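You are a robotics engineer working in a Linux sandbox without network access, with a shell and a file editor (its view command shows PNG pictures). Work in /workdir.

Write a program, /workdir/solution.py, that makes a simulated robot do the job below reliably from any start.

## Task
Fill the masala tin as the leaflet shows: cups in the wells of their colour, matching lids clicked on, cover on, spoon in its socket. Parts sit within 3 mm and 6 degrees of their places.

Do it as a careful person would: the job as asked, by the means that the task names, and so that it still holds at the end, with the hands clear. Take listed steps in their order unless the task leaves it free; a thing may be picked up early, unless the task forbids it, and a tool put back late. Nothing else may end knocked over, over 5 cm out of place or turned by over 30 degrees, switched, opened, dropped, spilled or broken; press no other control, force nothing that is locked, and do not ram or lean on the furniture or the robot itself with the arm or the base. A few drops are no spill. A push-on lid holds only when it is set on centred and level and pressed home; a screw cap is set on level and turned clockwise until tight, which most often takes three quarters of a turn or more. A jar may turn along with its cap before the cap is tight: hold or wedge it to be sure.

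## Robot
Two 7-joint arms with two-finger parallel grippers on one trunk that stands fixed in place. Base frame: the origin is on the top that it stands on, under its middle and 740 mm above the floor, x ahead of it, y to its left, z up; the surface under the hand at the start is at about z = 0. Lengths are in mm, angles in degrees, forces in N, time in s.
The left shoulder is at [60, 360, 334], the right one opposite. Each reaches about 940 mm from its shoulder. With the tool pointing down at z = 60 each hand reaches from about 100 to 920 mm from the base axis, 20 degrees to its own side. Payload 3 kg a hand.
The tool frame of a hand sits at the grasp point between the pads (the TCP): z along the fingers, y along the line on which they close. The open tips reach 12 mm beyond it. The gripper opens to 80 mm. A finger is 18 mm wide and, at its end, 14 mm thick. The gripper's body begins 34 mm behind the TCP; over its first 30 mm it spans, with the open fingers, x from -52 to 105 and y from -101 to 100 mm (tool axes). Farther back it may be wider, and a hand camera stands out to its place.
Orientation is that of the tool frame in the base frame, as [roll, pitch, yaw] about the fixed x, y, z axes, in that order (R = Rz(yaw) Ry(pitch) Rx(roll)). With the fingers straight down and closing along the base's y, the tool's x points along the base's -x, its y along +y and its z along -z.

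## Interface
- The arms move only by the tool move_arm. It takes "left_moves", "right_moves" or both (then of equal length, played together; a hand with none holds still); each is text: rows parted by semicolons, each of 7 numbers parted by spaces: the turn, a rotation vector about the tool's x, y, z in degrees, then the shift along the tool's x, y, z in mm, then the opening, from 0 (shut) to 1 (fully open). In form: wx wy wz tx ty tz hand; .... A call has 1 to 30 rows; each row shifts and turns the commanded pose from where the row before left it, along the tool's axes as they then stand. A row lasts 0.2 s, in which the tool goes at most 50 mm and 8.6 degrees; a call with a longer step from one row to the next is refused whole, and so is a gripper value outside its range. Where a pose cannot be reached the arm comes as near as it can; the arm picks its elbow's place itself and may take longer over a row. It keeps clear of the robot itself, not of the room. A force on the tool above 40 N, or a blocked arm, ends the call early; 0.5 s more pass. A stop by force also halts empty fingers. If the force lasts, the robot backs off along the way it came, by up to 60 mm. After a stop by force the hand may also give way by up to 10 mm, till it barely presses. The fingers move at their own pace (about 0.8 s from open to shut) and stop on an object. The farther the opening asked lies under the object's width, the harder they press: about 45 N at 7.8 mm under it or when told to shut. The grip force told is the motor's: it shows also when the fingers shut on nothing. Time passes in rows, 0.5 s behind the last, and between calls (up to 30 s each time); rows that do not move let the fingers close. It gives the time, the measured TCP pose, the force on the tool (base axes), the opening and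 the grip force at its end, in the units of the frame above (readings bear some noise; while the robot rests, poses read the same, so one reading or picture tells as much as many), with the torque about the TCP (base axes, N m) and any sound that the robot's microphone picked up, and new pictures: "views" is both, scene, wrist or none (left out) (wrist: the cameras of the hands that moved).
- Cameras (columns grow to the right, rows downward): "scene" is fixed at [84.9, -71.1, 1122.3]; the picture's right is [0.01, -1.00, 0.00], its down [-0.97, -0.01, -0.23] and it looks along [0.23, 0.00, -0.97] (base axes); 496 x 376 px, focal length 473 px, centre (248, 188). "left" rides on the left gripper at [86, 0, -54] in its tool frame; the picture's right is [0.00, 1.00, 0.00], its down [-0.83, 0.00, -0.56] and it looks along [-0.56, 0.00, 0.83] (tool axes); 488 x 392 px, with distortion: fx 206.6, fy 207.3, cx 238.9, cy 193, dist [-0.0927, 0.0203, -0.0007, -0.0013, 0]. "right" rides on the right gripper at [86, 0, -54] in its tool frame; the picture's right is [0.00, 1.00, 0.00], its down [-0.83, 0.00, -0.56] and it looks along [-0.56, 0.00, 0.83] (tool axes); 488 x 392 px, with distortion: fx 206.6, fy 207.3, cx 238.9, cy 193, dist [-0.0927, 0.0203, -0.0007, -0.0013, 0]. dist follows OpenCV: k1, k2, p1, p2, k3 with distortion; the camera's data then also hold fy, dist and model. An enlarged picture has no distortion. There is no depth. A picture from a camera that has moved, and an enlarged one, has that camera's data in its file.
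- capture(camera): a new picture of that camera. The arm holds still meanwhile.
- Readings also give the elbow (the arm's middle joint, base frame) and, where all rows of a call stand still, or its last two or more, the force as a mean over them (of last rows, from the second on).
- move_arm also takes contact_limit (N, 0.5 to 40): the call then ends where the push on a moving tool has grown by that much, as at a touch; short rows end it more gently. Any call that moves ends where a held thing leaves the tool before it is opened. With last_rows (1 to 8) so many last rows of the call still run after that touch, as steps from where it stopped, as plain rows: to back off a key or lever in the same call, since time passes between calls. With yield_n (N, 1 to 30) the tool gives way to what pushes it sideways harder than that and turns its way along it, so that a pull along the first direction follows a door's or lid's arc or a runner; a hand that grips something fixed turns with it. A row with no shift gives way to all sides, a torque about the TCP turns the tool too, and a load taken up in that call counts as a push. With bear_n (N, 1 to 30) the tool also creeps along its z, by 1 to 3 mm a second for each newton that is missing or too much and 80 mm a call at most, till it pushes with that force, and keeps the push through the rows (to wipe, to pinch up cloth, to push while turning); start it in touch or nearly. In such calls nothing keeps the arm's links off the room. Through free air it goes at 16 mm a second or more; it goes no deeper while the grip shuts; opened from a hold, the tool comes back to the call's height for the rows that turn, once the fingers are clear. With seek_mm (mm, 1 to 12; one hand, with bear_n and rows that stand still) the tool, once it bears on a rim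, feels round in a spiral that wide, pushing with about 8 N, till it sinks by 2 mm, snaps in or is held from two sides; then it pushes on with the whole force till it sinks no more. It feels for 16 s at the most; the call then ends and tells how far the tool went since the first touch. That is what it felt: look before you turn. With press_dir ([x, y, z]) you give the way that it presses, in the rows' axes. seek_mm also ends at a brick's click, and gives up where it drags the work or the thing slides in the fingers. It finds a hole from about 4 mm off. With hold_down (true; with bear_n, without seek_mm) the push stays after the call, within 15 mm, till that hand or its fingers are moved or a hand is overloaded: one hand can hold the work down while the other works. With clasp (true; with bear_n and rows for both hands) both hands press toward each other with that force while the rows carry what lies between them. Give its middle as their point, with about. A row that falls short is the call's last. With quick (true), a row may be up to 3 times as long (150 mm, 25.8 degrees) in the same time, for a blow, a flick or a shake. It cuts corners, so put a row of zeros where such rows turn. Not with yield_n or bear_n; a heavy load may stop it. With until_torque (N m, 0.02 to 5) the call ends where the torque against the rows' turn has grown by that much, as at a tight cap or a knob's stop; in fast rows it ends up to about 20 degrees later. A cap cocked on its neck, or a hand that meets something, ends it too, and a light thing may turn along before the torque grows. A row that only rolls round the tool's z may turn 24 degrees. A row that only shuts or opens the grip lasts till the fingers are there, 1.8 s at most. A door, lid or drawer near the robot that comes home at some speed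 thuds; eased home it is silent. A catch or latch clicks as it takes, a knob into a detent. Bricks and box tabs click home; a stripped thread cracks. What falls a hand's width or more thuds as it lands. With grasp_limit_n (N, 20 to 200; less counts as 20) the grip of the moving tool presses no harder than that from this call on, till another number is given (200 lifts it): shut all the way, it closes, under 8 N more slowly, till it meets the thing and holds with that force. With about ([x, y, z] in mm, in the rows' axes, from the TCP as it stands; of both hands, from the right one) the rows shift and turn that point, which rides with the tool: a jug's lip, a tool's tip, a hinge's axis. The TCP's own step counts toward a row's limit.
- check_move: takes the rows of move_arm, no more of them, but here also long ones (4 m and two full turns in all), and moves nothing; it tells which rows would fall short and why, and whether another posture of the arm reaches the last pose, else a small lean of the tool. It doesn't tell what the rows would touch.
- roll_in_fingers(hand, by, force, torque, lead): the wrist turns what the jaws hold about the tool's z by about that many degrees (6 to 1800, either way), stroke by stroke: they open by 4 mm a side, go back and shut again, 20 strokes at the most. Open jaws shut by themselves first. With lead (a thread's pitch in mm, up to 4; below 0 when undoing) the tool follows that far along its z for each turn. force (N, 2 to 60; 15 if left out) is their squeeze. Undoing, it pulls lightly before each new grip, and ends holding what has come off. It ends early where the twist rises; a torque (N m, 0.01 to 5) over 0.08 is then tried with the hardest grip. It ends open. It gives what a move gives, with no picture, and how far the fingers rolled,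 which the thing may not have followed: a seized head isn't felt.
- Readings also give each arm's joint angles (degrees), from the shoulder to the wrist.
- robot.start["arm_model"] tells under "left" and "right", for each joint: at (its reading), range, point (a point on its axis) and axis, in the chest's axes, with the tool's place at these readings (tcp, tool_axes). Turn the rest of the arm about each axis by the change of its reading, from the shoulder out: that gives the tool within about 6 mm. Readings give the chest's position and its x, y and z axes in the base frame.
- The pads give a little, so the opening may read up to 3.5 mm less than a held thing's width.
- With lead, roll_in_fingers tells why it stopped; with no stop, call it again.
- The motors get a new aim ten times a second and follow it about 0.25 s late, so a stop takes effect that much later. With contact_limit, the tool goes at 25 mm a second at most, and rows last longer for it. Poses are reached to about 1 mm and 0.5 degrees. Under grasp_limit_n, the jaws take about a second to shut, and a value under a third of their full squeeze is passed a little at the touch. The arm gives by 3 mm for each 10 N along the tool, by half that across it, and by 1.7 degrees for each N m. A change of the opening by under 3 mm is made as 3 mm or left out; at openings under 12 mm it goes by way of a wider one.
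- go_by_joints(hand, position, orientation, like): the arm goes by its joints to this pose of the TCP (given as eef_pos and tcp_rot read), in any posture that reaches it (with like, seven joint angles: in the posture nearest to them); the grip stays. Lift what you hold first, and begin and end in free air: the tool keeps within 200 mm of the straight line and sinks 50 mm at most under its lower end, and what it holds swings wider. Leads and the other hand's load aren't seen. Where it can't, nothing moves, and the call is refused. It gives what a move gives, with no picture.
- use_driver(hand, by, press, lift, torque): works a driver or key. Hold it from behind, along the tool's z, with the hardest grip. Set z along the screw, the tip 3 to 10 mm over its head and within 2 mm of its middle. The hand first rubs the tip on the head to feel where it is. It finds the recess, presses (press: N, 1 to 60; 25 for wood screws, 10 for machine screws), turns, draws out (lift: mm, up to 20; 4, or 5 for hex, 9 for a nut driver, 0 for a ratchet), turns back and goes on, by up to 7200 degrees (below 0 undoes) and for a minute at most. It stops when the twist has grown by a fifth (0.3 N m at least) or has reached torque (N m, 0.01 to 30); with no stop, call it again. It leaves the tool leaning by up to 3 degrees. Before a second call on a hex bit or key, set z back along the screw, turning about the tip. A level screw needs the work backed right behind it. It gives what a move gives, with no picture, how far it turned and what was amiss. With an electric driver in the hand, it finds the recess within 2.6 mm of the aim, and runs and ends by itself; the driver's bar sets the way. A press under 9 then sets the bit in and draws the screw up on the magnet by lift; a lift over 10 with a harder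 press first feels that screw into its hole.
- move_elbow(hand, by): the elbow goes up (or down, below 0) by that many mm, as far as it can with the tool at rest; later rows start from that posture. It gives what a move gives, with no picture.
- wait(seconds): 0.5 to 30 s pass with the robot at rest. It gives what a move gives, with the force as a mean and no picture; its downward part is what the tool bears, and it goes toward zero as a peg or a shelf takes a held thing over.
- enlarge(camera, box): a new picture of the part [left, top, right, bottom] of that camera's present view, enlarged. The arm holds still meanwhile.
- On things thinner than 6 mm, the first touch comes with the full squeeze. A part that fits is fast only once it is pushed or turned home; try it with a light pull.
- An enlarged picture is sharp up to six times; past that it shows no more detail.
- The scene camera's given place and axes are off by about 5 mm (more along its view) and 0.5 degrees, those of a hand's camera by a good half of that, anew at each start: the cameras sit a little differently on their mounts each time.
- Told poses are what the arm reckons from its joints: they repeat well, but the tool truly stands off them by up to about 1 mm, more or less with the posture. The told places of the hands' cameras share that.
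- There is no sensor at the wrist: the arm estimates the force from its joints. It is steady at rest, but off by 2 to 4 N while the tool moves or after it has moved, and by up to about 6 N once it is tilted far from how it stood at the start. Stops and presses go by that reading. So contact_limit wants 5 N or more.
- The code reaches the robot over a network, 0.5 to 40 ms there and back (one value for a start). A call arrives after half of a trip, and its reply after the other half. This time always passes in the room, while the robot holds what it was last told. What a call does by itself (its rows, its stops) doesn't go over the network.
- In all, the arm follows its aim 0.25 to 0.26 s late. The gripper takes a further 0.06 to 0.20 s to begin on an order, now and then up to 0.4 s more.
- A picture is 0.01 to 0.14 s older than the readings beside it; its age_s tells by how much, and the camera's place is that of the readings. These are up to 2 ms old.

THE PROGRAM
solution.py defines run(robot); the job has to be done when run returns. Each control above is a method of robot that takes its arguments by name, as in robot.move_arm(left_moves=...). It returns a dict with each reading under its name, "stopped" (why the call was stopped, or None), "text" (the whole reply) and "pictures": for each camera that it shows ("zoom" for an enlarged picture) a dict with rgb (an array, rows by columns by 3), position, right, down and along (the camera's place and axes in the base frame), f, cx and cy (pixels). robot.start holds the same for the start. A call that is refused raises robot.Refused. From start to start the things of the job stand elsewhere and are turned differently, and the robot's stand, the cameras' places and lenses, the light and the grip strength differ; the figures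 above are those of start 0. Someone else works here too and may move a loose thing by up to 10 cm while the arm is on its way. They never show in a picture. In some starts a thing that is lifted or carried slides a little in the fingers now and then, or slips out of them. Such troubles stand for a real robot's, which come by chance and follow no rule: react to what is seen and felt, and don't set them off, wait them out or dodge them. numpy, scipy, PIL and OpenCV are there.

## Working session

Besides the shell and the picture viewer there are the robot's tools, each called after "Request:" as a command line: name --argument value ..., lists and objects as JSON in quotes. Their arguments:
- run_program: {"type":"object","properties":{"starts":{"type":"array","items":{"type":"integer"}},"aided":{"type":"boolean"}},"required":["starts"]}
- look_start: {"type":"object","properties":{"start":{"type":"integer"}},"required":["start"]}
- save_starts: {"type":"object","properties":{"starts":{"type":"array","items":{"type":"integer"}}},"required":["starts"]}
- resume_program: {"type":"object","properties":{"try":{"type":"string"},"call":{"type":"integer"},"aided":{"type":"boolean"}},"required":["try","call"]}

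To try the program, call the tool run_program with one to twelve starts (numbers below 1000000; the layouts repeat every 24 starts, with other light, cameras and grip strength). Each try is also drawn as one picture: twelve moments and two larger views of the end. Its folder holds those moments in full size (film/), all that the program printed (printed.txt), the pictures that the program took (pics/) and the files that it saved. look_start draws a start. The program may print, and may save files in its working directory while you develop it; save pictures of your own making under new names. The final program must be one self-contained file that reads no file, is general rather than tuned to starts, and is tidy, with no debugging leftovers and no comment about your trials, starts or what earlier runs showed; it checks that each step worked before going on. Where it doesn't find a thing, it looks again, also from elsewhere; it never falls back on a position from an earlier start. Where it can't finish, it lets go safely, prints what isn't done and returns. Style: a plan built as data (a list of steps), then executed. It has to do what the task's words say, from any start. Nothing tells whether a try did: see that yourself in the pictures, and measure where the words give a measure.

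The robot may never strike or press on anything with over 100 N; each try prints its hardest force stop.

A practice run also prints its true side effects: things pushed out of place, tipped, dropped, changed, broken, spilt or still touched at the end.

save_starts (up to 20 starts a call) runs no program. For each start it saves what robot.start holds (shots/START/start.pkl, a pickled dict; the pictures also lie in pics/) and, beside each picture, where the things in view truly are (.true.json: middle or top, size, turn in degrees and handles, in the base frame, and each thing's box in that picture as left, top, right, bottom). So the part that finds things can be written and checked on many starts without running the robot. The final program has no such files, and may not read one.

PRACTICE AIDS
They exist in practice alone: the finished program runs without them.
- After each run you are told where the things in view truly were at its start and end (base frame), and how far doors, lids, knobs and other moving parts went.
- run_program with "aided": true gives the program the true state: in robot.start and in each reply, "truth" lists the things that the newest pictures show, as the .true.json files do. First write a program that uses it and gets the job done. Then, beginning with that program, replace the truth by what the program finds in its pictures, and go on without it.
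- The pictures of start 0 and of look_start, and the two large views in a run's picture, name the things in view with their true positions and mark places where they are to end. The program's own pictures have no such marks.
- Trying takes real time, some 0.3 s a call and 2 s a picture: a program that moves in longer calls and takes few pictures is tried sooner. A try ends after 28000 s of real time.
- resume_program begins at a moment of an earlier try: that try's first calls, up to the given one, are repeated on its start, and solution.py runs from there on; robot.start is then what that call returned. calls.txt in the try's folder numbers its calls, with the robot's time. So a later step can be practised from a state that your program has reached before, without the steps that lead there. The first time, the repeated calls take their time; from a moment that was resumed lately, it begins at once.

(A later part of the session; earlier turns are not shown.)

```bash
cd /workdir; for r in runs/016*; do echo $r; grep -hv '^      ' $r/log.txt | cut -c1-330; done
```

```text
runs/016_start20
# STEP draw the hands back 0
# STEP find the parts 2.70
#  find False 6s ['tin:[0.9 0.3 0. ]', 'cover:[2.4 0.1 0. ]', 'spoon:LOST', 'masala cup:LOST', 'fennel cup:LOST', 'chilli cup:LOST', 'turmeric cup:LOST', 'coriander cup:LOST', 'cumin cup:LOST', 'mustard cup:LOST', 'masala lid:LOST', 'fennel lid:LOST', 'chilli lid:LOST', 'turmeric lid:LOST', 'coriander lid:LOST', 'cumin lid:LOST'
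#  calib left 4 [-1.8,-1.8,-1.3] [370.5,-81.4,0.0,27.9,0.0] [-0.   0.1  0. ] tilt 0
#  calib right 4 [-1.4,-1.8,0.1] [370.1,-81.4,0.0,28.3,0.0] [-0.4  0.1  0. ] tilt 0
#  wells [370.1,-81.4,0.0,268.3,0.0] [370.5,-81.5,0.0,-92.0,0.0] {'masala': 0, 'fennel': -30, 'chilli': 30, 'turmeric': 90, 'coriander': 150, 'cumin': -150, 'mustard': -90} Leaflet(foot=array([626., -84.]), along=np.float64(88.5), half=218.0)
#  find True 8s ['cover:[ 0.5 -1.   0. ]', 'spoon:[-7.1  3.2  0. ] tilt 90.0 ya', 'masala cup:[-0.4 -1.   0. ]', 'fennel cup:[1.2 0.1 0. ]', 'chilli cup:[-0.5 -4.3  0. ]', 'turmeric cup:[ 0.7 -4.4  0. ]', 'coriander cup:[1.3 2.1 0. ]', 'cumin cup:[-3.6 -3.8  0. ]', 'mustard cup:[0.4 2.1 0. ]', 'masala lid:[-0.2 -0.4  0. ]', 'fen
# STEP lay the spoon ready 64.10
#  take spoon left [561.6,8.9,6.0,247.9,0.0] lean 0 turn 0 h 247.95 merit 54.43 to [586.8,476.8,14.0,225.0,0.0]
    confirm spoon True 0.43 0.11 by [9.7,-5.5,0.0,-2.0] err [ 1.  -1.5  0. ] tilt 90.0 yaw 169.0
# STEP cover onto the tin 100.00
#  take cover right [444.5,-493.0,0.0,0.0,0.0] lean 0 turn 0 h 30 merit 47.16 to [370.1,-81.4,93.0,28.3,0.0]
    confirm cover True 0.93 0.00 by [-0.8,0.5,0.0,0.0] err [-0.3 -0.5  0. ] tilt 0
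    in hand [0.77, 0.77] [-0.0,0.0,0.5,0.0,-0.0] err [-0.7 -0.4  1.3] tilt 0
    confirm tin True 0.79 0.00 by [-0.1,0.1,0.0,0.0] err [-0.5  0.3  0. ] tilt 0
#  lower True dz 0.71 dxy [0.8,0.3] snap False
    confirm tin True 0.75 0.00 by [-0.8,-0.4,0.0,-0.0] err [-1.4 -0.2  0. ] tilt 0
#   is_home cover True 0.86 [1.1,0.7] err [-1.9 -0.7  0. ] tilt 0
# STEP spoon into its socket 124.10
#  take spoon left [629.8,517.2,6.0,224.8,0.0] lean 45.00 turn 0 h 224.83 merit 27.15 to [362.9,-221.3,61.0,73.3,-45.0]
    confirm spoon True 0.72 0.07 by [0.7,-0.3,0.0,0.3] err [ 0.4 -1.2  0. ] tilt 90.0 yaw 153.0
## PRINT 131.20 spoon into its socket: no room to take the spoon that way
#  take spoon left [630.4,517.0,6.0,225.1,0.0] lean 0 turn 0 h 225.15 merit 55.00 to [586.8,506.8,14.0,225.0,0.0]
    confirm spoon True 0.72 0.12 by [-0.5,-1.6,0.0,-1.0] err [-0.7 -2.2  0. ] tilt 90.0 yaw 153.0
#  take spoon left [627.0,547.8,6.0,224.6,0.0] lean 45.00 turn 0 h 224.65 merit 26.65 to [362.9,-221.3,61.0,73.3,-45.0]
    confirm spoon True 0.74 0.08 by [0.5,0.3,0.0,1.0] err [-0.2 -1.3  0. ] tilt 90.0 yaw 153.0
## PRINT 156.80 spoon into its socket: no room to take the spoon that way
#  take spoon left [627.5,548.2,6.0,225.6,0.0] lean 0 turn 0 h 225.60 merit 54.99 to [586.8,536.8,14.0,225.0,0.0]
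    confirm spoon True 0.69 0.12 by [0.8,0.1,0.0,-0.7] err [ 0.1 -0.8  0. ] tilt 90.0 yaw 153.0
#  take spoon left [627.0,577.5,6.0,225.2,0.0] lean 45.00 turn 0 h 225.17 merit 26.20 to [362.9,-221.3,61.0,73.3,-45.0]
    confirm spoon True 0.75 0.06 by [0.9,-0.2,0.0,0.1] err [ 1. -1.  0.] tilt 90.0 yaw 168.0
## PRINT 182.40 spoon into its socket: no room to take the spoon that way
#  take spoon left [627.9,577.3,6.0,225.3,0.0] lean 0 turn 0 h 225.29 merit 54.99 to [586.8,566.8,14.0,225.0,0.0]
    confirm spoon True 0.66 0.11 by [-1.1,-1.7,0.0,-0.7] err [-0.6 -2.2  0. ] tilt 90.0 yaw 168.0
#  take spoon left [628.1,607.3,6.0,225.0,0.0] lean 45.00 turn 0 h 225.04 merit 26.24 to [362.9,-221.3,61.0,73.3,-45.0]
##  confirm spoon False 0.04 0.11 by [-3.6,2.4,0.0,-7.6] err [ 21.   24.1 740. ] tilt 90.0 yaw -106.0
#  find True 1s ['spoon:[395. 562.   6.] [-122.8   16.2  740. ] tilt 90.0 yaw -106.0']
## PRINT 208.10 spoon into its socket: not where it was: spoon
   plan aside 6s True
#  take spoon left [394.7,562.5,6.0,-0.3,0.0] lean 0 turn 0 h -0.28 merit 54.99 to [534.5,540.0,14.0,-0.0,0.0]
##  confirm spoon False 0.14 0.16 by [8.8,1.4,0.0,-0.4] err [-122.8   16.2  740. ] tilt 90.0 yaw -106.0
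#  find False 1s ['spoon:LOST']
## PRINT 219.70 spoon into its socket: not where it was: spoon
#  find True 3s ['spoon:[507. -86.   6.] [ -91.5 -675.6  740. ] tilt 90.0 yaw -106.0']
## PRINT 238.40 spoon into its socket: no way to take the spoon
## PRINT 238.40 spoon into its socket: no way to take the spoon
## PRINT 238.40 spoon into its socket: no way to take the spoon
# STEP hands clear 238.40
## PRINT 255.40 Not done: spoon into its socket; close
# END 255.40 ['tin:[-1.4 -0.2  0. ] tilt 0', 'cover:[-1.9 -0.7  0. ] tilt 0', 'spoon:[ -91.5 -675.6  740. ] tilt 90.0 yaw -106.0']
runs/016_start5
# STEP draw the hands back 0
# STEP find the parts 2.40
#  find False 5s ['tin:[0.2 4.2 0. ]', 'cover:[-0.1 -0.9  0. ]', 'spoon:LOST', 'masala cup:LOST', 'fennel cup:LOST', 'chilli cup:LOST', 'turmeric cup:LOST', 'coriander cup:LOST', 'cumin cup:LOST', 'mustard cup:LOST', 'masala lid:LOST', 'fennel lid:LOST', 'chilli lid:LOST', 'turmeric lid:LOST', 'coriander lid:LOST', 'cumin lid:LO
#  calib left 4 [-0.0,1.2,1.9] [342.5,111.7,0.0,-29.9,0.0] [-1.5  0.2  0. ] tilt 0
#  calib right 4 [-0.2,-1.9,4.5] [343.7,112.0,0.0,-30.0,0.0] [-0.3  0.5  0. ] tilt 0
#  wells [343.7,112.0,0.0,270.0,0.0] [344.0,111.5,0.0,-90.0,0.0] {'masala': 0, 'fennel': -30, 'chilli': 30, 'turmeric': 90, 'coriander': 150, 'cumin': -150, 'mustard': -90} Leaflet(foot=array([624., 128.]), along=np.float64(91.5), half=218.0)
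#  find True 7s ['cover:[0.7 0.2 0. ]', 'spoon:[-103.  -421.2    0. ] tilt 90.0 yaw', 'masala cup:[-0.2  2.3  0. ]', 'fennel cup:[-0.8  2.1  0. ]', 'chilli cup:[-0.2 -2.   0. ]', 'turmeric cup:[-0.3  0.6  0. ]', 'coriander cup:', 'cumin cup:[-0.1  0.1  0. ]', 'mustard cup:[-1.9  2.5  0. ]', 'masala lid:[1.3 0.4 0. ]', 'fennel li
# STEP lay the spoon ready 60.00
## PRINT 60.00 lay the spoon ready: no way to take the spoon
## PRINT 60.00 lay the spoon ready: no way to take the spoon
## PRINT 60.00 lay the spoon ready: no way to take the spoon
## PRINT 60.00 lay the spoon ready: no way to take the spoon
## PRINT 60.00 lay the spoon ready: no way to take the spoon
## PRINT 60.00 lay the spoon ready: no way to take the spoon
## PRINT 60.00 lay the spoon ready: no way to take the spoon
## PRINT 60.00 lay the spoon ready: no way to take the spoon
# STEP hands clear 60.00
## PRINT 87.60 Not done: lay the spoon ready; cover onto the tin; spoon into its socket; close
# END 87.60 ['tin:[-0.3  0.5  0. ] tilt 0', 'cover:[0.7 0.2 0. ] tilt 0', 'spoon:[-103.  -421.2    0. ] tilt 90.0 yaw -172.0']
```

```bash
cd /workdir; wc -l src/*.py dev/*.py; cat dev/mk.sh; cat src/00_head.py src/10_kin.py
```

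```text
   107 src/00_head.py
   217 src/10_kin.py
   152 src/20_bench.py
   123 src/30_arm.py
   242 src/40_plan.py
   262 src/50_view.py
    80 src/55_chart.py
   161 src/60_eyes.py
   279 src/70_job.py
    91 dev/aid.py
    10 dev/c1.py
    25 dev/c2.py
    23 dev/c3.py
    21 dev/c4.py
    25 dev/c5.py
    20 dev/c6.py
    22 dev/c7.py
    75 dev/dbg.py
     8 dev/ds.py
    20 dev/e1.py
    30 dev/e2.py
    41 dev/e3.py
    38 dev/e4.py
    45 dev/e5.py
    44 dev/e6.py
    35 dev/e7.py
    20 dev/e8.py
    56 dev/g1.py
    52 dev/g2.py
    28 dev/g3.py
    39 dev/k1.py
    12 dev/lay.py
    15 dev/m2.py
    13 dev/m3.py
    17 dev/mont.py
     7 dev/mp.py
    39 dev/p1.py
    12 dev/p2.py
    19 dev/p3.py
     7 dev/t1.py
    23 dev/vb.py
    32 dev/vlib.py
     6 dev/x1.py
    78 dev/xlib.py
  2671 total
#!/bin/bash
cd /workdir; cat src/[0-9]*.py "$@" > solution.py; python3 -m pyflakes solution.py 2>/dev/null | head; python3 -c "import solution"; rm -rf __pycache__
"""Fill the masala tin as its leaflet shows: cups, lids, cover, spoon.

The job is the list PLAN at the end of this file.  Each step finds its part with
the hand cameras, plans a clear way for one arm, moves the part and then checks
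the result; a step that failed is tried again from what the cameras show then.

Lengths are in mm, angles in degrees.  A pose is (x, y, z, heading, pitch): the
heading is the way the hand's camera looks, and a positive pitch leans the hand
away from its camera's side, so that the camera rises.
"""
from contextlib import contextmanager
from copy import copy
from dataclasses import dataclass, replace
from itertools import product

import cv2
import numpy as np
from scipy.ndimage import maximum_filter
from scipy.optimize import linear_sum_assignment
from scipy.spatial.transform import Rotation

# ------------------------------------------------------------------ the parts

CUP_RADIUS, CUP_LIP, CUP_HEIGHT = 24.5, 23.2, 42.0
LID_RADIUS, LID_PLUG, LID_TOP, LID_KNOB, LID_HEIGHT = 25.2, 6.0, 10.0, 7.0, 24.0
LID_SEAT = 40.0                      # underside of a lid that is home on a cup in the tin
TIN_RADIUS, TIN_LEDGE = 114.0, 16.0
RIM_RADIUS, RIM_BORE, RIM_TOP = 108.0, 105.0, 30.0
WELL_RING, WELL_RADIUS, WELL_TOP, WELL_FLOOR, LABEL_RADIUS = 69.0, 25.5, 14.0, 4.0, 23.2
SOCKET_ARM, SOCKET_RADIUS, SOCKET_BORE, SOCKET_TOP, SOCKET_FLOOR = 132.0, 10.5, 6.75, 36.0, 4.0
COVER_RADIUS, COVER_WINDOW, COVER_TOP, COVER_KNOB, COVER_HEIGHT = 112.5, 95.5, 60.0, 15.0, 86.0
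SPOON_LENGTH, HANDLE_RADIUS, BOWL_LENGTH, BOWL_WIDTH = 105.0, 6.0, 31.0, 23.0
LEAFLET_LEAN, LEAFLET_HEIGHT = 0.58, 270.0      # it recedes by LEAN for each mm of height
LEAFLET_WIDTH = 420.0

# Tones (see View) of each spice's paint seen from above, of that paint on a cup's wall, and of the spice itself.
PAINTS = {
    "masala": ((0.42, 0.66, 0.86), (0.09, 0.27, 0.44), (0.10, -0.24, -0.69)),          # white
    "fennel": ((-0.45, 0.23, 0.02), (-0.85, -0.30, -0.62), (-0.11, 0.14, -0.09)),      # green
    "chilli": ((0.30, -0.45, -0.30), (-0.21, -0.90, -0.92), (0.05, -0.69, -0.74)),     # red
    "turmeric": ((0.52, 0.63, -0.17), (0.04, 0.06, -0.88), (0.40, 0.36, -0.90)),       # yellow
    "coriander": ((-0.45, 0.05, 0.75), (-0.94, -0.54, 0.07), (-0.04, 0.02, -0.16)),    # blue
    "cumin": ((-0.66, -0.45, -0.25), (-0.97, -0.92, -0.82), (-0.41, -0.35, -0.45)),    # black
    "mustard": ((-0.13, -0.18, 0.59), (-0.56, -0.71, -0.01), (-0.79, -0.78, -0.65)),   # purple
}
WOOD = (0.15, 0.08, -0.03)

SIDES = ("left", "right")
FULL_OPENING, LOOSE = 80.0, 9.0      # the fingers let go by opening LOOSE wider than a thing


class Trouble(Exception):
    """A step went otherwise than planned; it may be tried again."""


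class Refusal(Trouble):
    """The robot refused a call, and nothing moved."""


def unit(angle):
    """Level unit vector(s) at this bearing."""
    angle = np.radians(angle)
    return np.stack([np.cos(angle), np.sin(angle)], -1)


def bearing(vector):
    return np.degrees(np.arctan2(vector[..., 1], vector[..., 0]))


def wrap(angle):
    return (np.asarray(angle) + 180.0) % 360.0 - 180.0


def length(vector):
    return np.linalg.norm(vector, axis=-1)


def at_height(xy, z):
    xy = np.asarray(xy, float)
    return np.concatenate([xy, np.broadcast_to(z, xy.shape[:-1])[..., None]], -1)


def ring(radius, z, count):
    """Points round a level circle about the origin."""
    return at_height(radius * unit(np.arange(count) * 360.0 / count), z)


WELLS = np.vstack([(0, 0), WELL_RING * unit(np.arange(30, 360, 60))])      # in the tin's axes, with its socket along x


def raised(pose, height):
    return pose + np.multiply.outer(height, [0, 0, 1, 0, 0])


def tool_axes(pose):
    """Rotation matrices (the tool's axes as columns) of poses."""
    heading, pitch = np.radians(pose[..., 3]), np.radians(pose[..., 4])
    ch, sh, cp, sp = np.cos(heading), np.sin(heading), np.cos(pitch), np.sin(pitch)
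    return np.stack([np.stack([-ch * cp, -sh * cp, sp], -1),
                     np.stack([-sh, ch, 0 * ch], -1),
                     np.stack([-ch * sp, -sh * sp, -cp], -1)], -1)


def pose_of(position, axes):
    return np.r_[position, bearing(axes[:2, 1]) - 90, np.degrees(np.arctan2(axes[2, 0], -axes[2, 2]))]


# ------------------------------------------------------ arm model and clearance

BODY_MARGIN, THING_MARGIN, JOINT_MARGIN = 22.0, 2.0, 3.0
AMPLE = 25.0                         # more slack than this is no better

# Spheres (x, y, z, radius) that wrap the gripper's body and camera, in tool axes.
PALM = np.array([(0, y, -52, 19) for y in np.linspace(-85, 85, 9)]
                + [(0, y, -78, 25) for y in np.linspace(-77, 77, 5)]
                + [(0, y, -117, 24) for y in (-72, 78)]
                + [(-37, 0, -60, 22), (52, 0, -73, 11), (88, 0, -55, 21)], float)
# The post between the arms: its foot and bracket, then its leaning pole.
POST_FOOT = np.array([(*xy, z, 22) for xy in 34 * unit(np.arange(0, 360, 30)) for z in (5, 28)] + [(0, 0, 60, 32)]
                     + [(x, y, 99, 15) for x in range(-90, 51, 20) for y in (-13, 13)], float)
POST_POLE = np.array([(-8 - 0.2 * z, 0, z, 24) for z in range(60, 900, 35)], float)
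# Styles of posture, as joint angles for a hand straight ahead: elbow up or swivelled, then elbow out or wrist turned in.
PLAIN_STYLES = [(-swivel, 10, swivel, 125, 0, 45, 0) for swivel in (0, -35, 35)]
ODD_STYLES = [np.array(style) * (side, 1, side, 1, side, 1, side) for side in (1, -1)
              for style in ((-60, 75, 65, 160, -80, 100, 60), (-50, 60, 50, 110, -80, 40, 0), (-20, 20, 0, 155, 135, -8, -135))]


def hand_spheres(opening):
    fingers = [(x, side * (opening / 2 + y), z, radius) for side in (-1, 1)
               for x, y, z, radius in ((-3, 7, 5, 7), (3, 7, 5, 7), (0, 9, -7, 10), (0, 15, -24, 13))]
    return np.vstack([PALM, fingers])


def sphere_gap(these, those):
    """Least gap between two sets of spheres, for each case of the batch."""
    a, b = these[..., :3], those[..., :3]
    squared = (a * a).sum(-1)[..., :, None] + (b * b).sum(-1)[..., None, :] - 2 * a @ np.swapaxes(b, -1, -2)
    return (np.sqrt(np.maximum(squared, 0)) - these[..., :, None, 3] - those[..., None, :, 3]).min((-1, -2))


@dataclass
class Leaflet:
    """The standing leaflet, by the middle of its foot edge, that edge's bearing and half its width."""
    foot: np.ndarray
    along: float
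    half: float

    def gap(self, spheres):
        offset = spheres[..., :2] - self.foot
        z = spheres[..., 2]
        before = (LEAFLET_LEAN * z - offset @ unit(self.along - 90)) / np.hypot(1, LEAFLET_LEAN)
        beside = np.abs(offset @ unit(self.along)) - self.half
        apart = np.stack([before, beside, z - LEAFLET_HEIGHT], -1)
        return length(np.maximum(apart, 0)) + np.minimum(apart.max(-1), 0) - spheres[..., 3]


@dataclass
class Room:
    """What a moving arm has to keep clear of."""
    robot: np.ndarray                # spheres of the other arm and the pole
    columns: np.ndarray              # upright tubes on the table: x, y, bore, radius, top
    leaflet: Leaflet
    margin: float = BODY_MARGIN      # to keep from the robot itself

    def gap(self, spheres):
        """Least gap from the spheres to the things in the room, for each case of the batch."""
        gaps = [self.leaflet.gap(spheres).min(-1), sphere_gap(spheres, POST_FOOT)]
        if len(self.columns):
            x, y, bore, radius, top = self.columns.T
            away = np.hypot(spheres[..., 0, None] - x, spheres[..., 1, None] - y)
            beside = np.maximum(np.maximum(away - radius, bore - away), 0)
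            above = np.maximum(spheres[..., 2, None] - top, 0)
            gaps.append((np.hypot(beside, above) - spheres[..., 3, None]).min((-1, -2)))
        return np.min(gaps, 0)


class Chain:
    """One arm's kinematics and shape, for batches of joint angles."""

    def __init__(self, model, chest):
        self.at, self.limits = np.array(model["at"]), np.array(model["range"])
        self.points = np.array(model["point"]) + chest
        self.axes = np.array(model["axis"])
        self.axes /= length(self.axes)[:, None]
        self.cross = np.cross(np.eye(3), self.axes[:, None])
        self.tool = np.eye(4)
        self.tool[:3, :3] = Rotation.from_matrix(np.array(model["tool_axes"]).T).as_matrix()
        self.tool[:3, 3] = np.array(model["tcp"]) + chest
        self.base = self.points[0, :2]
        self.sense = np.sign(self.axes[0, 2])

        shoulder, _, upper, elbow, wrist, _, flange = self.points
        up = -self.tool[:3, 2]
        fore = self.axes[4] * np.sign(self.axes[4] @ (elbow - wrist))
        parts = {
            "base": [(-1, at_height(self.base, z), r) for z, r in ((30, 82), (85, 81), (140, 75), (200, 70), (260, 72))]
                    + [(-1, at_height(self.base + (x, y), 5), 52) for x in (-105, -50) for y in (-45, 45)]
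                    + [(0, shoulder + s * self.axes[1], 68) for s in (-58, 0, 58)],
            "upper": [(2, shoulder + t * (upper - shoulder), 62) for t in (0.3, 0.55, 0.8)],
            "elbow": [(3, elbow + s * self.axes[3], 64) for s in (-50, 50)] + [(4, wrist + d * fore, 60) for d in (310, 240)],
            "wrist": [(4, wrist + d * fore + s * self.axes[5], r) for d, s, r in ((160, 60, 42), (80, 75, 38), (0, 70, 50))]
                     + [(5, wrist, 55)] + [(5, flange + d * up, 46) for d in (160, 100, 40)],
        }
        flat = [(name, *sphere) for name, spheres in parts.items() for sphere in spheres]
        self.part = np.array([name for name, *_ in flat])
        self.link = np.array([link for _, link, _, _ in flat])
        self.centres = np.array([np.r_[centre, 1] for _, _, centre, _ in flat])
        self.radii = np.array([radius for *_, radius in flat], float)

    def links(self, joints):
        """Each link's displacement from the model's posture, then the fixed base's."""
        angle = np.radians(joints - self.at)[..., None, None]
        turn = np.eye(3) + np.sin(angle) * self.cross + (1 - np.cos(angle)) * (self.cross @ self.cross)
        moves = np.tile(np.eye(4), (len(joints), 8, 1, 1))
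        moves[:, :7, :3, :3] = turn
        moves[:, :7, :3, 3] = self.points - (turn @ self.points[..., None])[..., 0]
        for i in range(1, 7):
            moves[:, i] = moves[:, i - 1] @ moves[:, i]
        return moves

    def forward(self, joints):
        return self.links(joints)[:, 6] @ self.tool

    def solve(self, joints, poses, rounds):
        """Least joint motion toward the poses; also tells where they were reached."""
        wanted = tool_axes(poses)
        for i in range(rounds + 1):
            moves = self.links(joints)[:, :7]
            tool = moves[:, 6] @ self.tool
            shift = (poses[:, :3] - tool[:, :3, 3]) / 300
            turn = np.cross(tool[:, :3, :3], wanted, axis=1).sum(-1) / 2
            error = np.hstack([shift, turn])
            if i == rounds or np.abs(error).max() < 1e-3:
                break
            axes = (moves[..., :3, :3] @ self.axes[..., None])[..., 0]
            points = (moves[..., :3, :3] @ self.points[..., None])[..., 0] + moves[..., :3, 3]
            rates = np.concatenate([np.cross(axes, tool[:, None, :3, 3] - points) / 300, axes], -1)
            weights = np.linalg.solve(np.swapaxes(rates, 1, 2) @ rates + 1e-3 * np.eye(6), error[..., None])
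            step = np.degrees(rates @ weights)[..., 0]
            step *= np.minimum(1, 25 / (np.abs(step).max(1, keepdims=True) + 1e-9))
            joints = np.clip(joints + step, *self.limits.T)
        facing = (tool[:, :3, :3] * wanted).sum((1, 2)) > 2
        return joints, facing & (length(error) < 0.012)

    def postures(self, poses, styles):
        """Postures in these styles that reach the poses, and which pose each is for."""
        which = np.repeat(np.arange(len(poses)), len(styles))
        swing, middle = bearing(poses[which, :2] - self.base), self.limits[6].mean()
        seeds = np.tile(np.array(styles, float), (len(poses), 1))
        seeds[:, 0] += self.sense * swing
        seeds[:, 6] = wrap(seeds[:, 6] + self.sense * (swing - poses[which, 3]) - middle) + middle
        joints, reached = self.solve(np.clip(seeds, *self.limits.T), poses[which], 25)
        return joints[reached], which[reached]

    def spheres(self, joints, opening, load=None):
        """Spheres of the arm's links, and of the hand with what it holds."""
        moves = self.links(joints)
        arm = (moves[:, self.link] @ self.centres[..., None])[..., 0]
        arm[..., 3] = self.radii
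        local = hand_spheres(opening)
        local = np.broadcast_to(local, (len(joints), *local.shape))
        if load is not None:
            local = np.concatenate([local, np.broadcast_to(load, (len(joints), *load.shape[-2:]))], 1)
        tool = moves[:, 6] @ self.tool
        centres = local[..., :3] @ np.swapaxes(tool[:, :3, :3], 1, 2) + tool[:, None, :3, 3]
        return arm, np.concatenate([centres, local[..., 3:]], -1)

    def slack(self, joints, room, opening, load=None):
        """How much room these postures leave, in mm or the like; below zero they won't do."""
        arm, hand = self.spheres(joints, opening, load)
        own, bare = arm[:, np.isin(self.part, ("base", "upper"))], hand[:, :len(hand_spheres(opening))]
        outer = np.concatenate([arm[:, self.part == "wrist"], bare], 1)
        limbs = arm[:, self.part != "base"]
        palm = hand[:, :len(PALM)]
        body = np.minimum(sphere_gap(outer, own), sphere_gap(np.concatenate([limbs, bare], 1), room.robot))
        body = np.minimum(body, sphere_gap(palm, arm[:, self.part == "elbow"]))
        things = np.minimum(room.gap(hand), room.gap(limbs) - 15)
        things = np.minimum(things, (palm[..., 2] - palm[..., 3]).min(1))
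        things = np.minimum(things, (limbs[..., 2] - limbs[..., 3]).min(1) - 15)
        if load is not None:
            held = hand[:, bare.shape[1]:]
            things = np.minimum(things, np.minimum(sphere_gap(held, own), sphere_gap(held, room.robot)) + 8)
        ends = np.minimum(joints - self.limits[:, 0], self.limits[:, 1] - joints).min(1)
        ends = np.minimum(ends, joints[:, 3] - 35)
        return np.min([body - room.margin, 2.5 * (things - THING_MARGIN), 2.5 * (ends - JOINT_MARGIN)], 0).clip(None, AMPLE)

    def sweep(self, joints, ways, room, opening, load=None):
        """Follow a batch of ways (rows of poses) from these postures: the last postures and the least slack."""
        joints = np.array(np.broadcast_to(joints, (len(ways), 7)))
        least = np.full(len(ways), AMPLE)
        if load is not None:
            load = np.broadcast_to(load, (len(ways), *load.shape[-2:]))
        for leg in range(1, ways.shape[1]):
            start, change = ways[:, leg - 1], ways[:, leg] - ways[:, leg - 1]
            steps = int(max(length(change[:, :3]).max() / 30, length(change[:, 3:]).max() / 12)) + 1
            for share in np.arange(1, steps + 1) / steps:
                live = np.flatnonzero(least > -AMPLE)
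                if len(live):
                    joints[live], reached = self.solve(joints[live], (start + share * change)[live], 4)
                    slack = self.slack(joints[live], room, opening, None if load is None else load[live])
                    least[live] = np.minimum(least[live], np.where(reached, slack, -np.inf))
        return joints, least

    def swing(self, starts, ends, room, opening):
        """Least slack of moves by the joints; the tool has to stay near the straight line and not sink."""
        starts, ends = np.broadcast_arrays(np.atleast_2d(starts), np.atleast_2d(ends))
        shares = np.linspace(0, 1, int(np.abs(ends - starts).max() / 7) + 3)
        first, last = self.forward(starts)[:, :3, 3], self.forward(ends)[:, :3, 3]
        line = last - first
        least = np.full(len(starts), AMPLE)
        for share in shares[1:]:
            live = np.flatnonzero(least > -AMPLE)
            if not len(live):
                break
            joints = (starts + share * (ends - starts))[live]
            tool = self.forward(joints)[:, :3, 3]
            offset = tool - first[live]
            along = np.clip((offset * line[live]).sum(1) / (length(line[live]) ** 2 + 1e-9), 0, 1)
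            stray = length(offset - along[:, None] * line[live])
            sunk = np.minimum(first, last)[live, 2] - tool[:, 2]
            least[live] = np.min([least[live], self.slack(joints, room, opening), 170 - stray, 40 - sunk], 0)
        return least
```

```bash
cd /workdir; cat src/20_bench.py src/30_arm.py
```

```text
# ------------------------------------------------------------ what lies where

@dataclass(frozen=True)
class Kind:
    """How a kind of thing stands in the way, and how it is handled."""
    columns: tuple                   # upright tubes: distance along its heading, bore, radius, top
    grip: tuple = ()                 # where the TCP takes it, in its own axes
    width: float = 0.0               # what the fingers read on it
    opening: float = 0.0             # the opening that goes round it
    heights: tuple = ()              # heights to carry it at, the lowest first
    entry: float = 0.0               # how far it sinks into its seat
    zoom: float = 2.0                # how much a close look at it is enlarged


KINDS = {
    "tin": Kind(((0, RIM_BORE, TIN_RADIUS, RIM_TOP), (0, 0, RIM_BORE, WELL_TOP), (SOCKET_ARM, 0, SOCKET_RADIUS, SOCKET_TOP))),
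    "cup": Kind(((0, 0, CUP_RADIUS, CUP_HEIGHT),), (0, 0, 32), 49.1, 64, (58, 78, 104), 10, 3),
    "lid": Kind(((0, 0, LID_RADIUS, LID_TOP), (0, 0, LID_KNOB, LID_HEIGHT)), (0, 0, 24), 13.2, 36, (76, 104), 7, 3),
    "cover": Kind(((0, 0, COVER_RADIUS, COVER_TOP), (0, 0, COVER_KNOB, COVER_HEIGHT)), (0, 0, 77), 28.8, 56, (78, 110), 15, 1.5),
    "spoon": Kind(tuple((a, 0, 8, 6) for a in range(5, 75, 13)) + ((90, 0, 16, 8),), (57, 0, 8), 11.5, 36, (70, 110), 32),
}


def thing_axes(place):
    """A thing's place is given like a pose, with its z axis up at no pitch."""
    return tool_axes(place) * (-1, 1, -1)


@dataclass(eq=False)
class Thing:
    kind: str
    spice: str = ""
    place: np.ndarray = None         # middle of its underside (the spoon's: end of its handle); None if not known
    home: bool = False               # it sits where it belongs, and moves with the tin
    lost: bool = True                # it has to be looked for before its place can be trusted

    @property
    def name(self):
        return f"{self.spice} {self.kind}".strip()

    @property
    def middle(self):
        return self.place[:3] + thing_axes(self.place) @ KINDS[self.kind].grip

    def columns(self):
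        x, y, z, heading, pitch = self.place
        if pitch < -45:
            return [(x, y, 0, BOWL_WIDTH / 2, z + SPOON_LENGTH)]
        return [(*((x, y) + along * unit(heading)), bore, radius, z + top)
                for along, bore, radius, top in KINDS[self.kind].columns]

    def tubes(self):
        """Its columns as far as they hide other things (x, y, bore, radius, bottom, top); the cover's top is glass."""
        return [(x, y, COVER_WINDOW if radius == COVER_RADIUS else bore, radius, self.place[2], top)
                for x, y, bore, radius, top in self.columns()]

    def spheres(self):
        """Spheres round its outline, in its own axes."""
        if self.kind == "spoon":
            return np.array([(along, 0, 0, radius) for along, _, radius, _ in KINDS["spoon"].columns], float)
        _, _, radius, top = KINDS[self.kind].columns[0]
        centres = np.vstack([ring(radius - 6, z, 8 + int(radius / 4)) for z in {6, max(6, top - 6)}])
        return np.column_stack([centres, np.full(len(centres), 7.0)])


@dataclass
class Hold:
    """Where the hand is on a thing: the TCP in the thing's axes, and the hand's turn and lean against it."""
    offset: np.ndarray
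    turn: float = 0.0
    lean: float = 0.0

    @classmethod
    def between(cls, place, pose):
        return cls((pose[:3] - place[:3]) @ thing_axes(place), *(pose[3:] - place[3:]))

    def hand(self, places):
        """The hand's poses that bring the thing to these places."""
        return np.concatenate([places[..., :3] + thing_axes(places) @ self.offset,
                               places[..., 3:] + (self.turn, self.lean)], -1)

    def place(self, pose):
        """The thing's place with the hand at this pose."""
        place = pose - (0, 0, 0, self.turn, self.lean)
        place[:3] -= thing_axes(place) @ self.offset
        return place

    def load(self, thing):
        """The thing's spheres in tool axes."""
        spheres = thing.spheres()
        spheres[:, :3] = (spheres[:, :3] - self.offset) @ tool_axes(np.array([0, 0, 0, self.turn, self.lean]))
        return spheres


def turned(place, headings):
    """The place at each of these headings."""
    places = np.tile(np.asarray(place, float), (len(headings), 1))
    places[:, 3] = headings
    return places


class Bench:
    """All that is known of the table."""

    def __init__(self):
        things = [Thing(kind) for kind in ("tin", "cover", "spoon")]
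        things += [Thing(kind, spice) for kind in ("cup", "lid") for spice in PAINTS]
        self.things = {thing.name: thing for thing in things}
        self.tin = self.things["tin"]
        self.wells = {}              # the middle of each spice's well, in the tin's axes
        self.leaflet = Leaflet(np.array([570.0, 0.0]), 90.0, 2000.0)    # until it is seen: all across the far side

    def known(self, *without):
        return [thing for thing in self.things.values() if thing.place is not None and thing not in without]

    def lost(self):
        return [thing for thing in self.things.values() if thing.lost]

    def columns(self, *without):
        return np.array([column for thing in self.known(*without) for column in thing.columns()]).reshape(-1, 5)

    def tubes(self, *without):
        return [tube for thing in self.known(*without) for tube in thing.tubes()]

    def home(self, thing):
        """The place where the thing belongs."""
        centre, heading = self.tin.place[:2], self.tin.place[3]
        if thing.kind == "spoon":
            return np.r_[centre + SOCKET_ARM * unit(heading), SOCKET_FLOOR, heading, -90]
        if thing.spice:
            centre = centre + thing_axes(self.tin.place)[:2, :2] @ self.wells[thing.spice]
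        return np.r_[centre, {"cup": WELL_FLOOR, "lid": LID_SEAT, "cover": TIN_LEDGE}[thing.kind], heading, 0]

    def without(self, thing):
        bench = copy(self)
        bench.things = {name: other for name, other in self.things.items() if other is not thing}
        return bench

    def finished(self):
        """A bench on which only the spoon is still to be put away."""
        bench = Bench()
        bench.leaflet, bench.things["cover"].home = self.leaflet, True
        bench.set_tin(self.tin.place)
        return bench

    def set_tin(self, place):
        self.tin.place = place * (1, 1, 0, 1, 0)
        for thing in self.things.values():
            if thing.home:
                thing.place = self.home(thing)


# -------------------------------------------------------------------- one arm

ROW_SHIFT, ROW_TURN, MOST_ROWS = 45.0, 7.5, 30
GIVE = 0.4                           # mm that the arm gives for each N


class Arm:
    """An arm's readings, the pose that it was last told, and its moves."""

    def __init__(self, robot, side):
        self.robot, self.side = robot, side
        self.chain = Chain(robot.start["arm_model"][side], np.array(robot.start["chest position"]))
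        self.mount = np.zeros(3)     # how its camera truly sits against its told place
        self.opening = FULL_OPENING
        self.held = self.hold = None
        self.snapped = False
        self.way_out = None          # while the hand is down among the things: where it goes back to
        self.pose = np.zeros(5)
        self.read(robot.start)
        self.take_stock()

    def read(self, reply):
        self.joints = np.array(reply[f"{self.side}_joint angles"])
        self.width = reply[f"{self.side}_gripper_width"]
        self.force = np.array(reply[f"{self.side}_contact_force"])
        self.axes = Rotation.from_euler("xyz", reply[f"{self.side}_tcp_rot"], degrees=True).as_matrix()
        self.measured = self.unwound(pose_of(reply[f"{self.side}_eef_pos"], self.axes))

    def take_stock(self):
        """After a stop the next rows begin where the arm stands."""
        self.pose, self.told_axes = self.measured.copy(), self.axes

    def call(self, control, **arguments):
        try:
            reply = getattr(self.robot, control)(**arguments)
        except self.robot.Refused as refusal:
            raise Refusal(f"the {self.side} arm refused: {refusal}") from refusal
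        if f"{self.side}_eef_pos" in reply:
            self.read(reply)
        self.snapped |= "heard: snap" in reply["text"]
        return reply

    def unwound(self, poses):
        """The poses with whole turns added, so that the first has about the hand's heading."""
        return poses + (0, 0, 0, 360 * np.round((self.pose[3] - np.atleast_2d(poses)[0, 3]) / 360), 0)

    def rows(self, way, shift, turn):
        """Rows from the told pose through the poses of the way, with the pose after each."""
        poses = [self.pose]
        for goal in way:
            change = goal - poses[-1]
            count = int(max(length(change[:3]) / shift, np.abs(change[3:]).sum() / turn)) + 1
            poses += list(poses[-1] + np.outer(np.arange(1, count + 1) / count, change))
        poses = np.array(poses)
        axes = tool_axes(poses)
        axes[0] = self.told_axes
        turns = Rotation.from_matrix(np.swapaxes(axes[:-1], 1, 2) @ axes[1:]).as_rotvec(degrees=True)
        shifts = np.einsum("ni,nij->nj", np.diff(poses[:, :3], axis=0), axes[:-1])
        rows = np.column_stack([turns, shifts, np.full(len(turns), self.opening / FULL_OPENING)])
        return [" ".join(f"{value:.3f}" for value in row) for row in rows], poses[1:]

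    def in_reach(self, way):
        rows, _ = self.rows(way, 400, 60)
        return "every row is in reach" in self.call("check_move", **{f"{self.side}_moves": ";".join(rows)})["text"]

    def slide(self, *way, shift=ROW_SHIFT, touch=None):
        """Go straight through these poses. With touch (N) it ends at a contact, and tells whether it did."""
        rows, poses = self.rows(way, shift, ROW_TURN)
        options = {} if touch is None else {"contact_limit": touch}
        for first in range(0, len(rows), MOST_ROWS):
            start, self.pose = self.pose, poses[first:first + MOST_ROWS][-1]
            self.told_axes = tool_axes(self.pose)
            reply = self.call("move_arm", **{f"{self.side}_moves": ";".join(rows[first:first + MOST_ROWS])}, **options)
            held_up = reply["stopped"] or (length(self.measured - self.pose) > 5 and "out of reach")
            if "on the row's line" in reply["text"]:
                leg = self.pose - start
                self.pose = start + leg * ((self.measured - start)[:3] @ leg[:3]) / (leg[:3] @ leg[:3])
            elif held_up:
                self.take_stock()
            self.check_grip()
            if reply["stopped"] and touch is not None:
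                return True
            if held_up:
                raise Trouble(f"the {self.side} arm was held up: {held_up}")
        return False

    def withdraw(self):
        if self.way_out is not None:
            self.slide(self.way_out, shift=20)
            self.way_out = None

    def swing(self, joints):
        """Go to this posture by the joints."""
        tool = self.chain.forward(joints[None])[0]
        reply = self.call("go_by_joints", hand=self.side, position=tool[:3, 3].tolist(), like=joints.tolist(),
                          orientation=Rotation.from_matrix(tool[:3, :3]).as_euler("xyz", degrees=True).tolist())
        self.take_stock()
        if reply["stopped"] or length(self.measured[:3] - tool[:3, 3]) > 6:
            raise Trouble(f"the {self.side} arm was held up: {reply['stopped'] or 'out of reach'}")

    def fingers(self, opening):
        if opening != self.opening:
            self.opening = opening
            self.call("move_arm", **{f"{self.side}_moves": f"0 0 0 0 0 0 {opening / FULL_OPENING:.3f}"})

    def check_grip(self):
        if self.held and abs(self.width - KINDS[self.held.kind].width) > 5:
            raise Trouble(f"the {self.held.name} slipped")

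    def press(self, force, seek=None):
        """Push straight down, feeling round for the seat if seek (mm) is given, and ease off."""
        moves, down = f"{self.side}_moves", -self.told_axes[2]
        rest = f"0 0 0 0 0 0 {self.opening / FULL_OPENING:.3f}"
        options = {moves: ";".join([rest] * 10)} if seek is None else {moves: f"{rest};{rest}", "seek_mm": seek}
        self.call("move_arm", bear_n=force, press_dir=down.tolist(), **options)
        for _ in range(4):
            if self.force[2] > 6:
                x, y, z = -down * self.force[2] * GIVE
                self.call("move_arm", **{moves: f"0 0 0 {x:.2f} {y:.2f} {z:.2f} {self.opening / FULL_OPENING:.3f}"})
        self.take_stock()
        self.check_grip()
```

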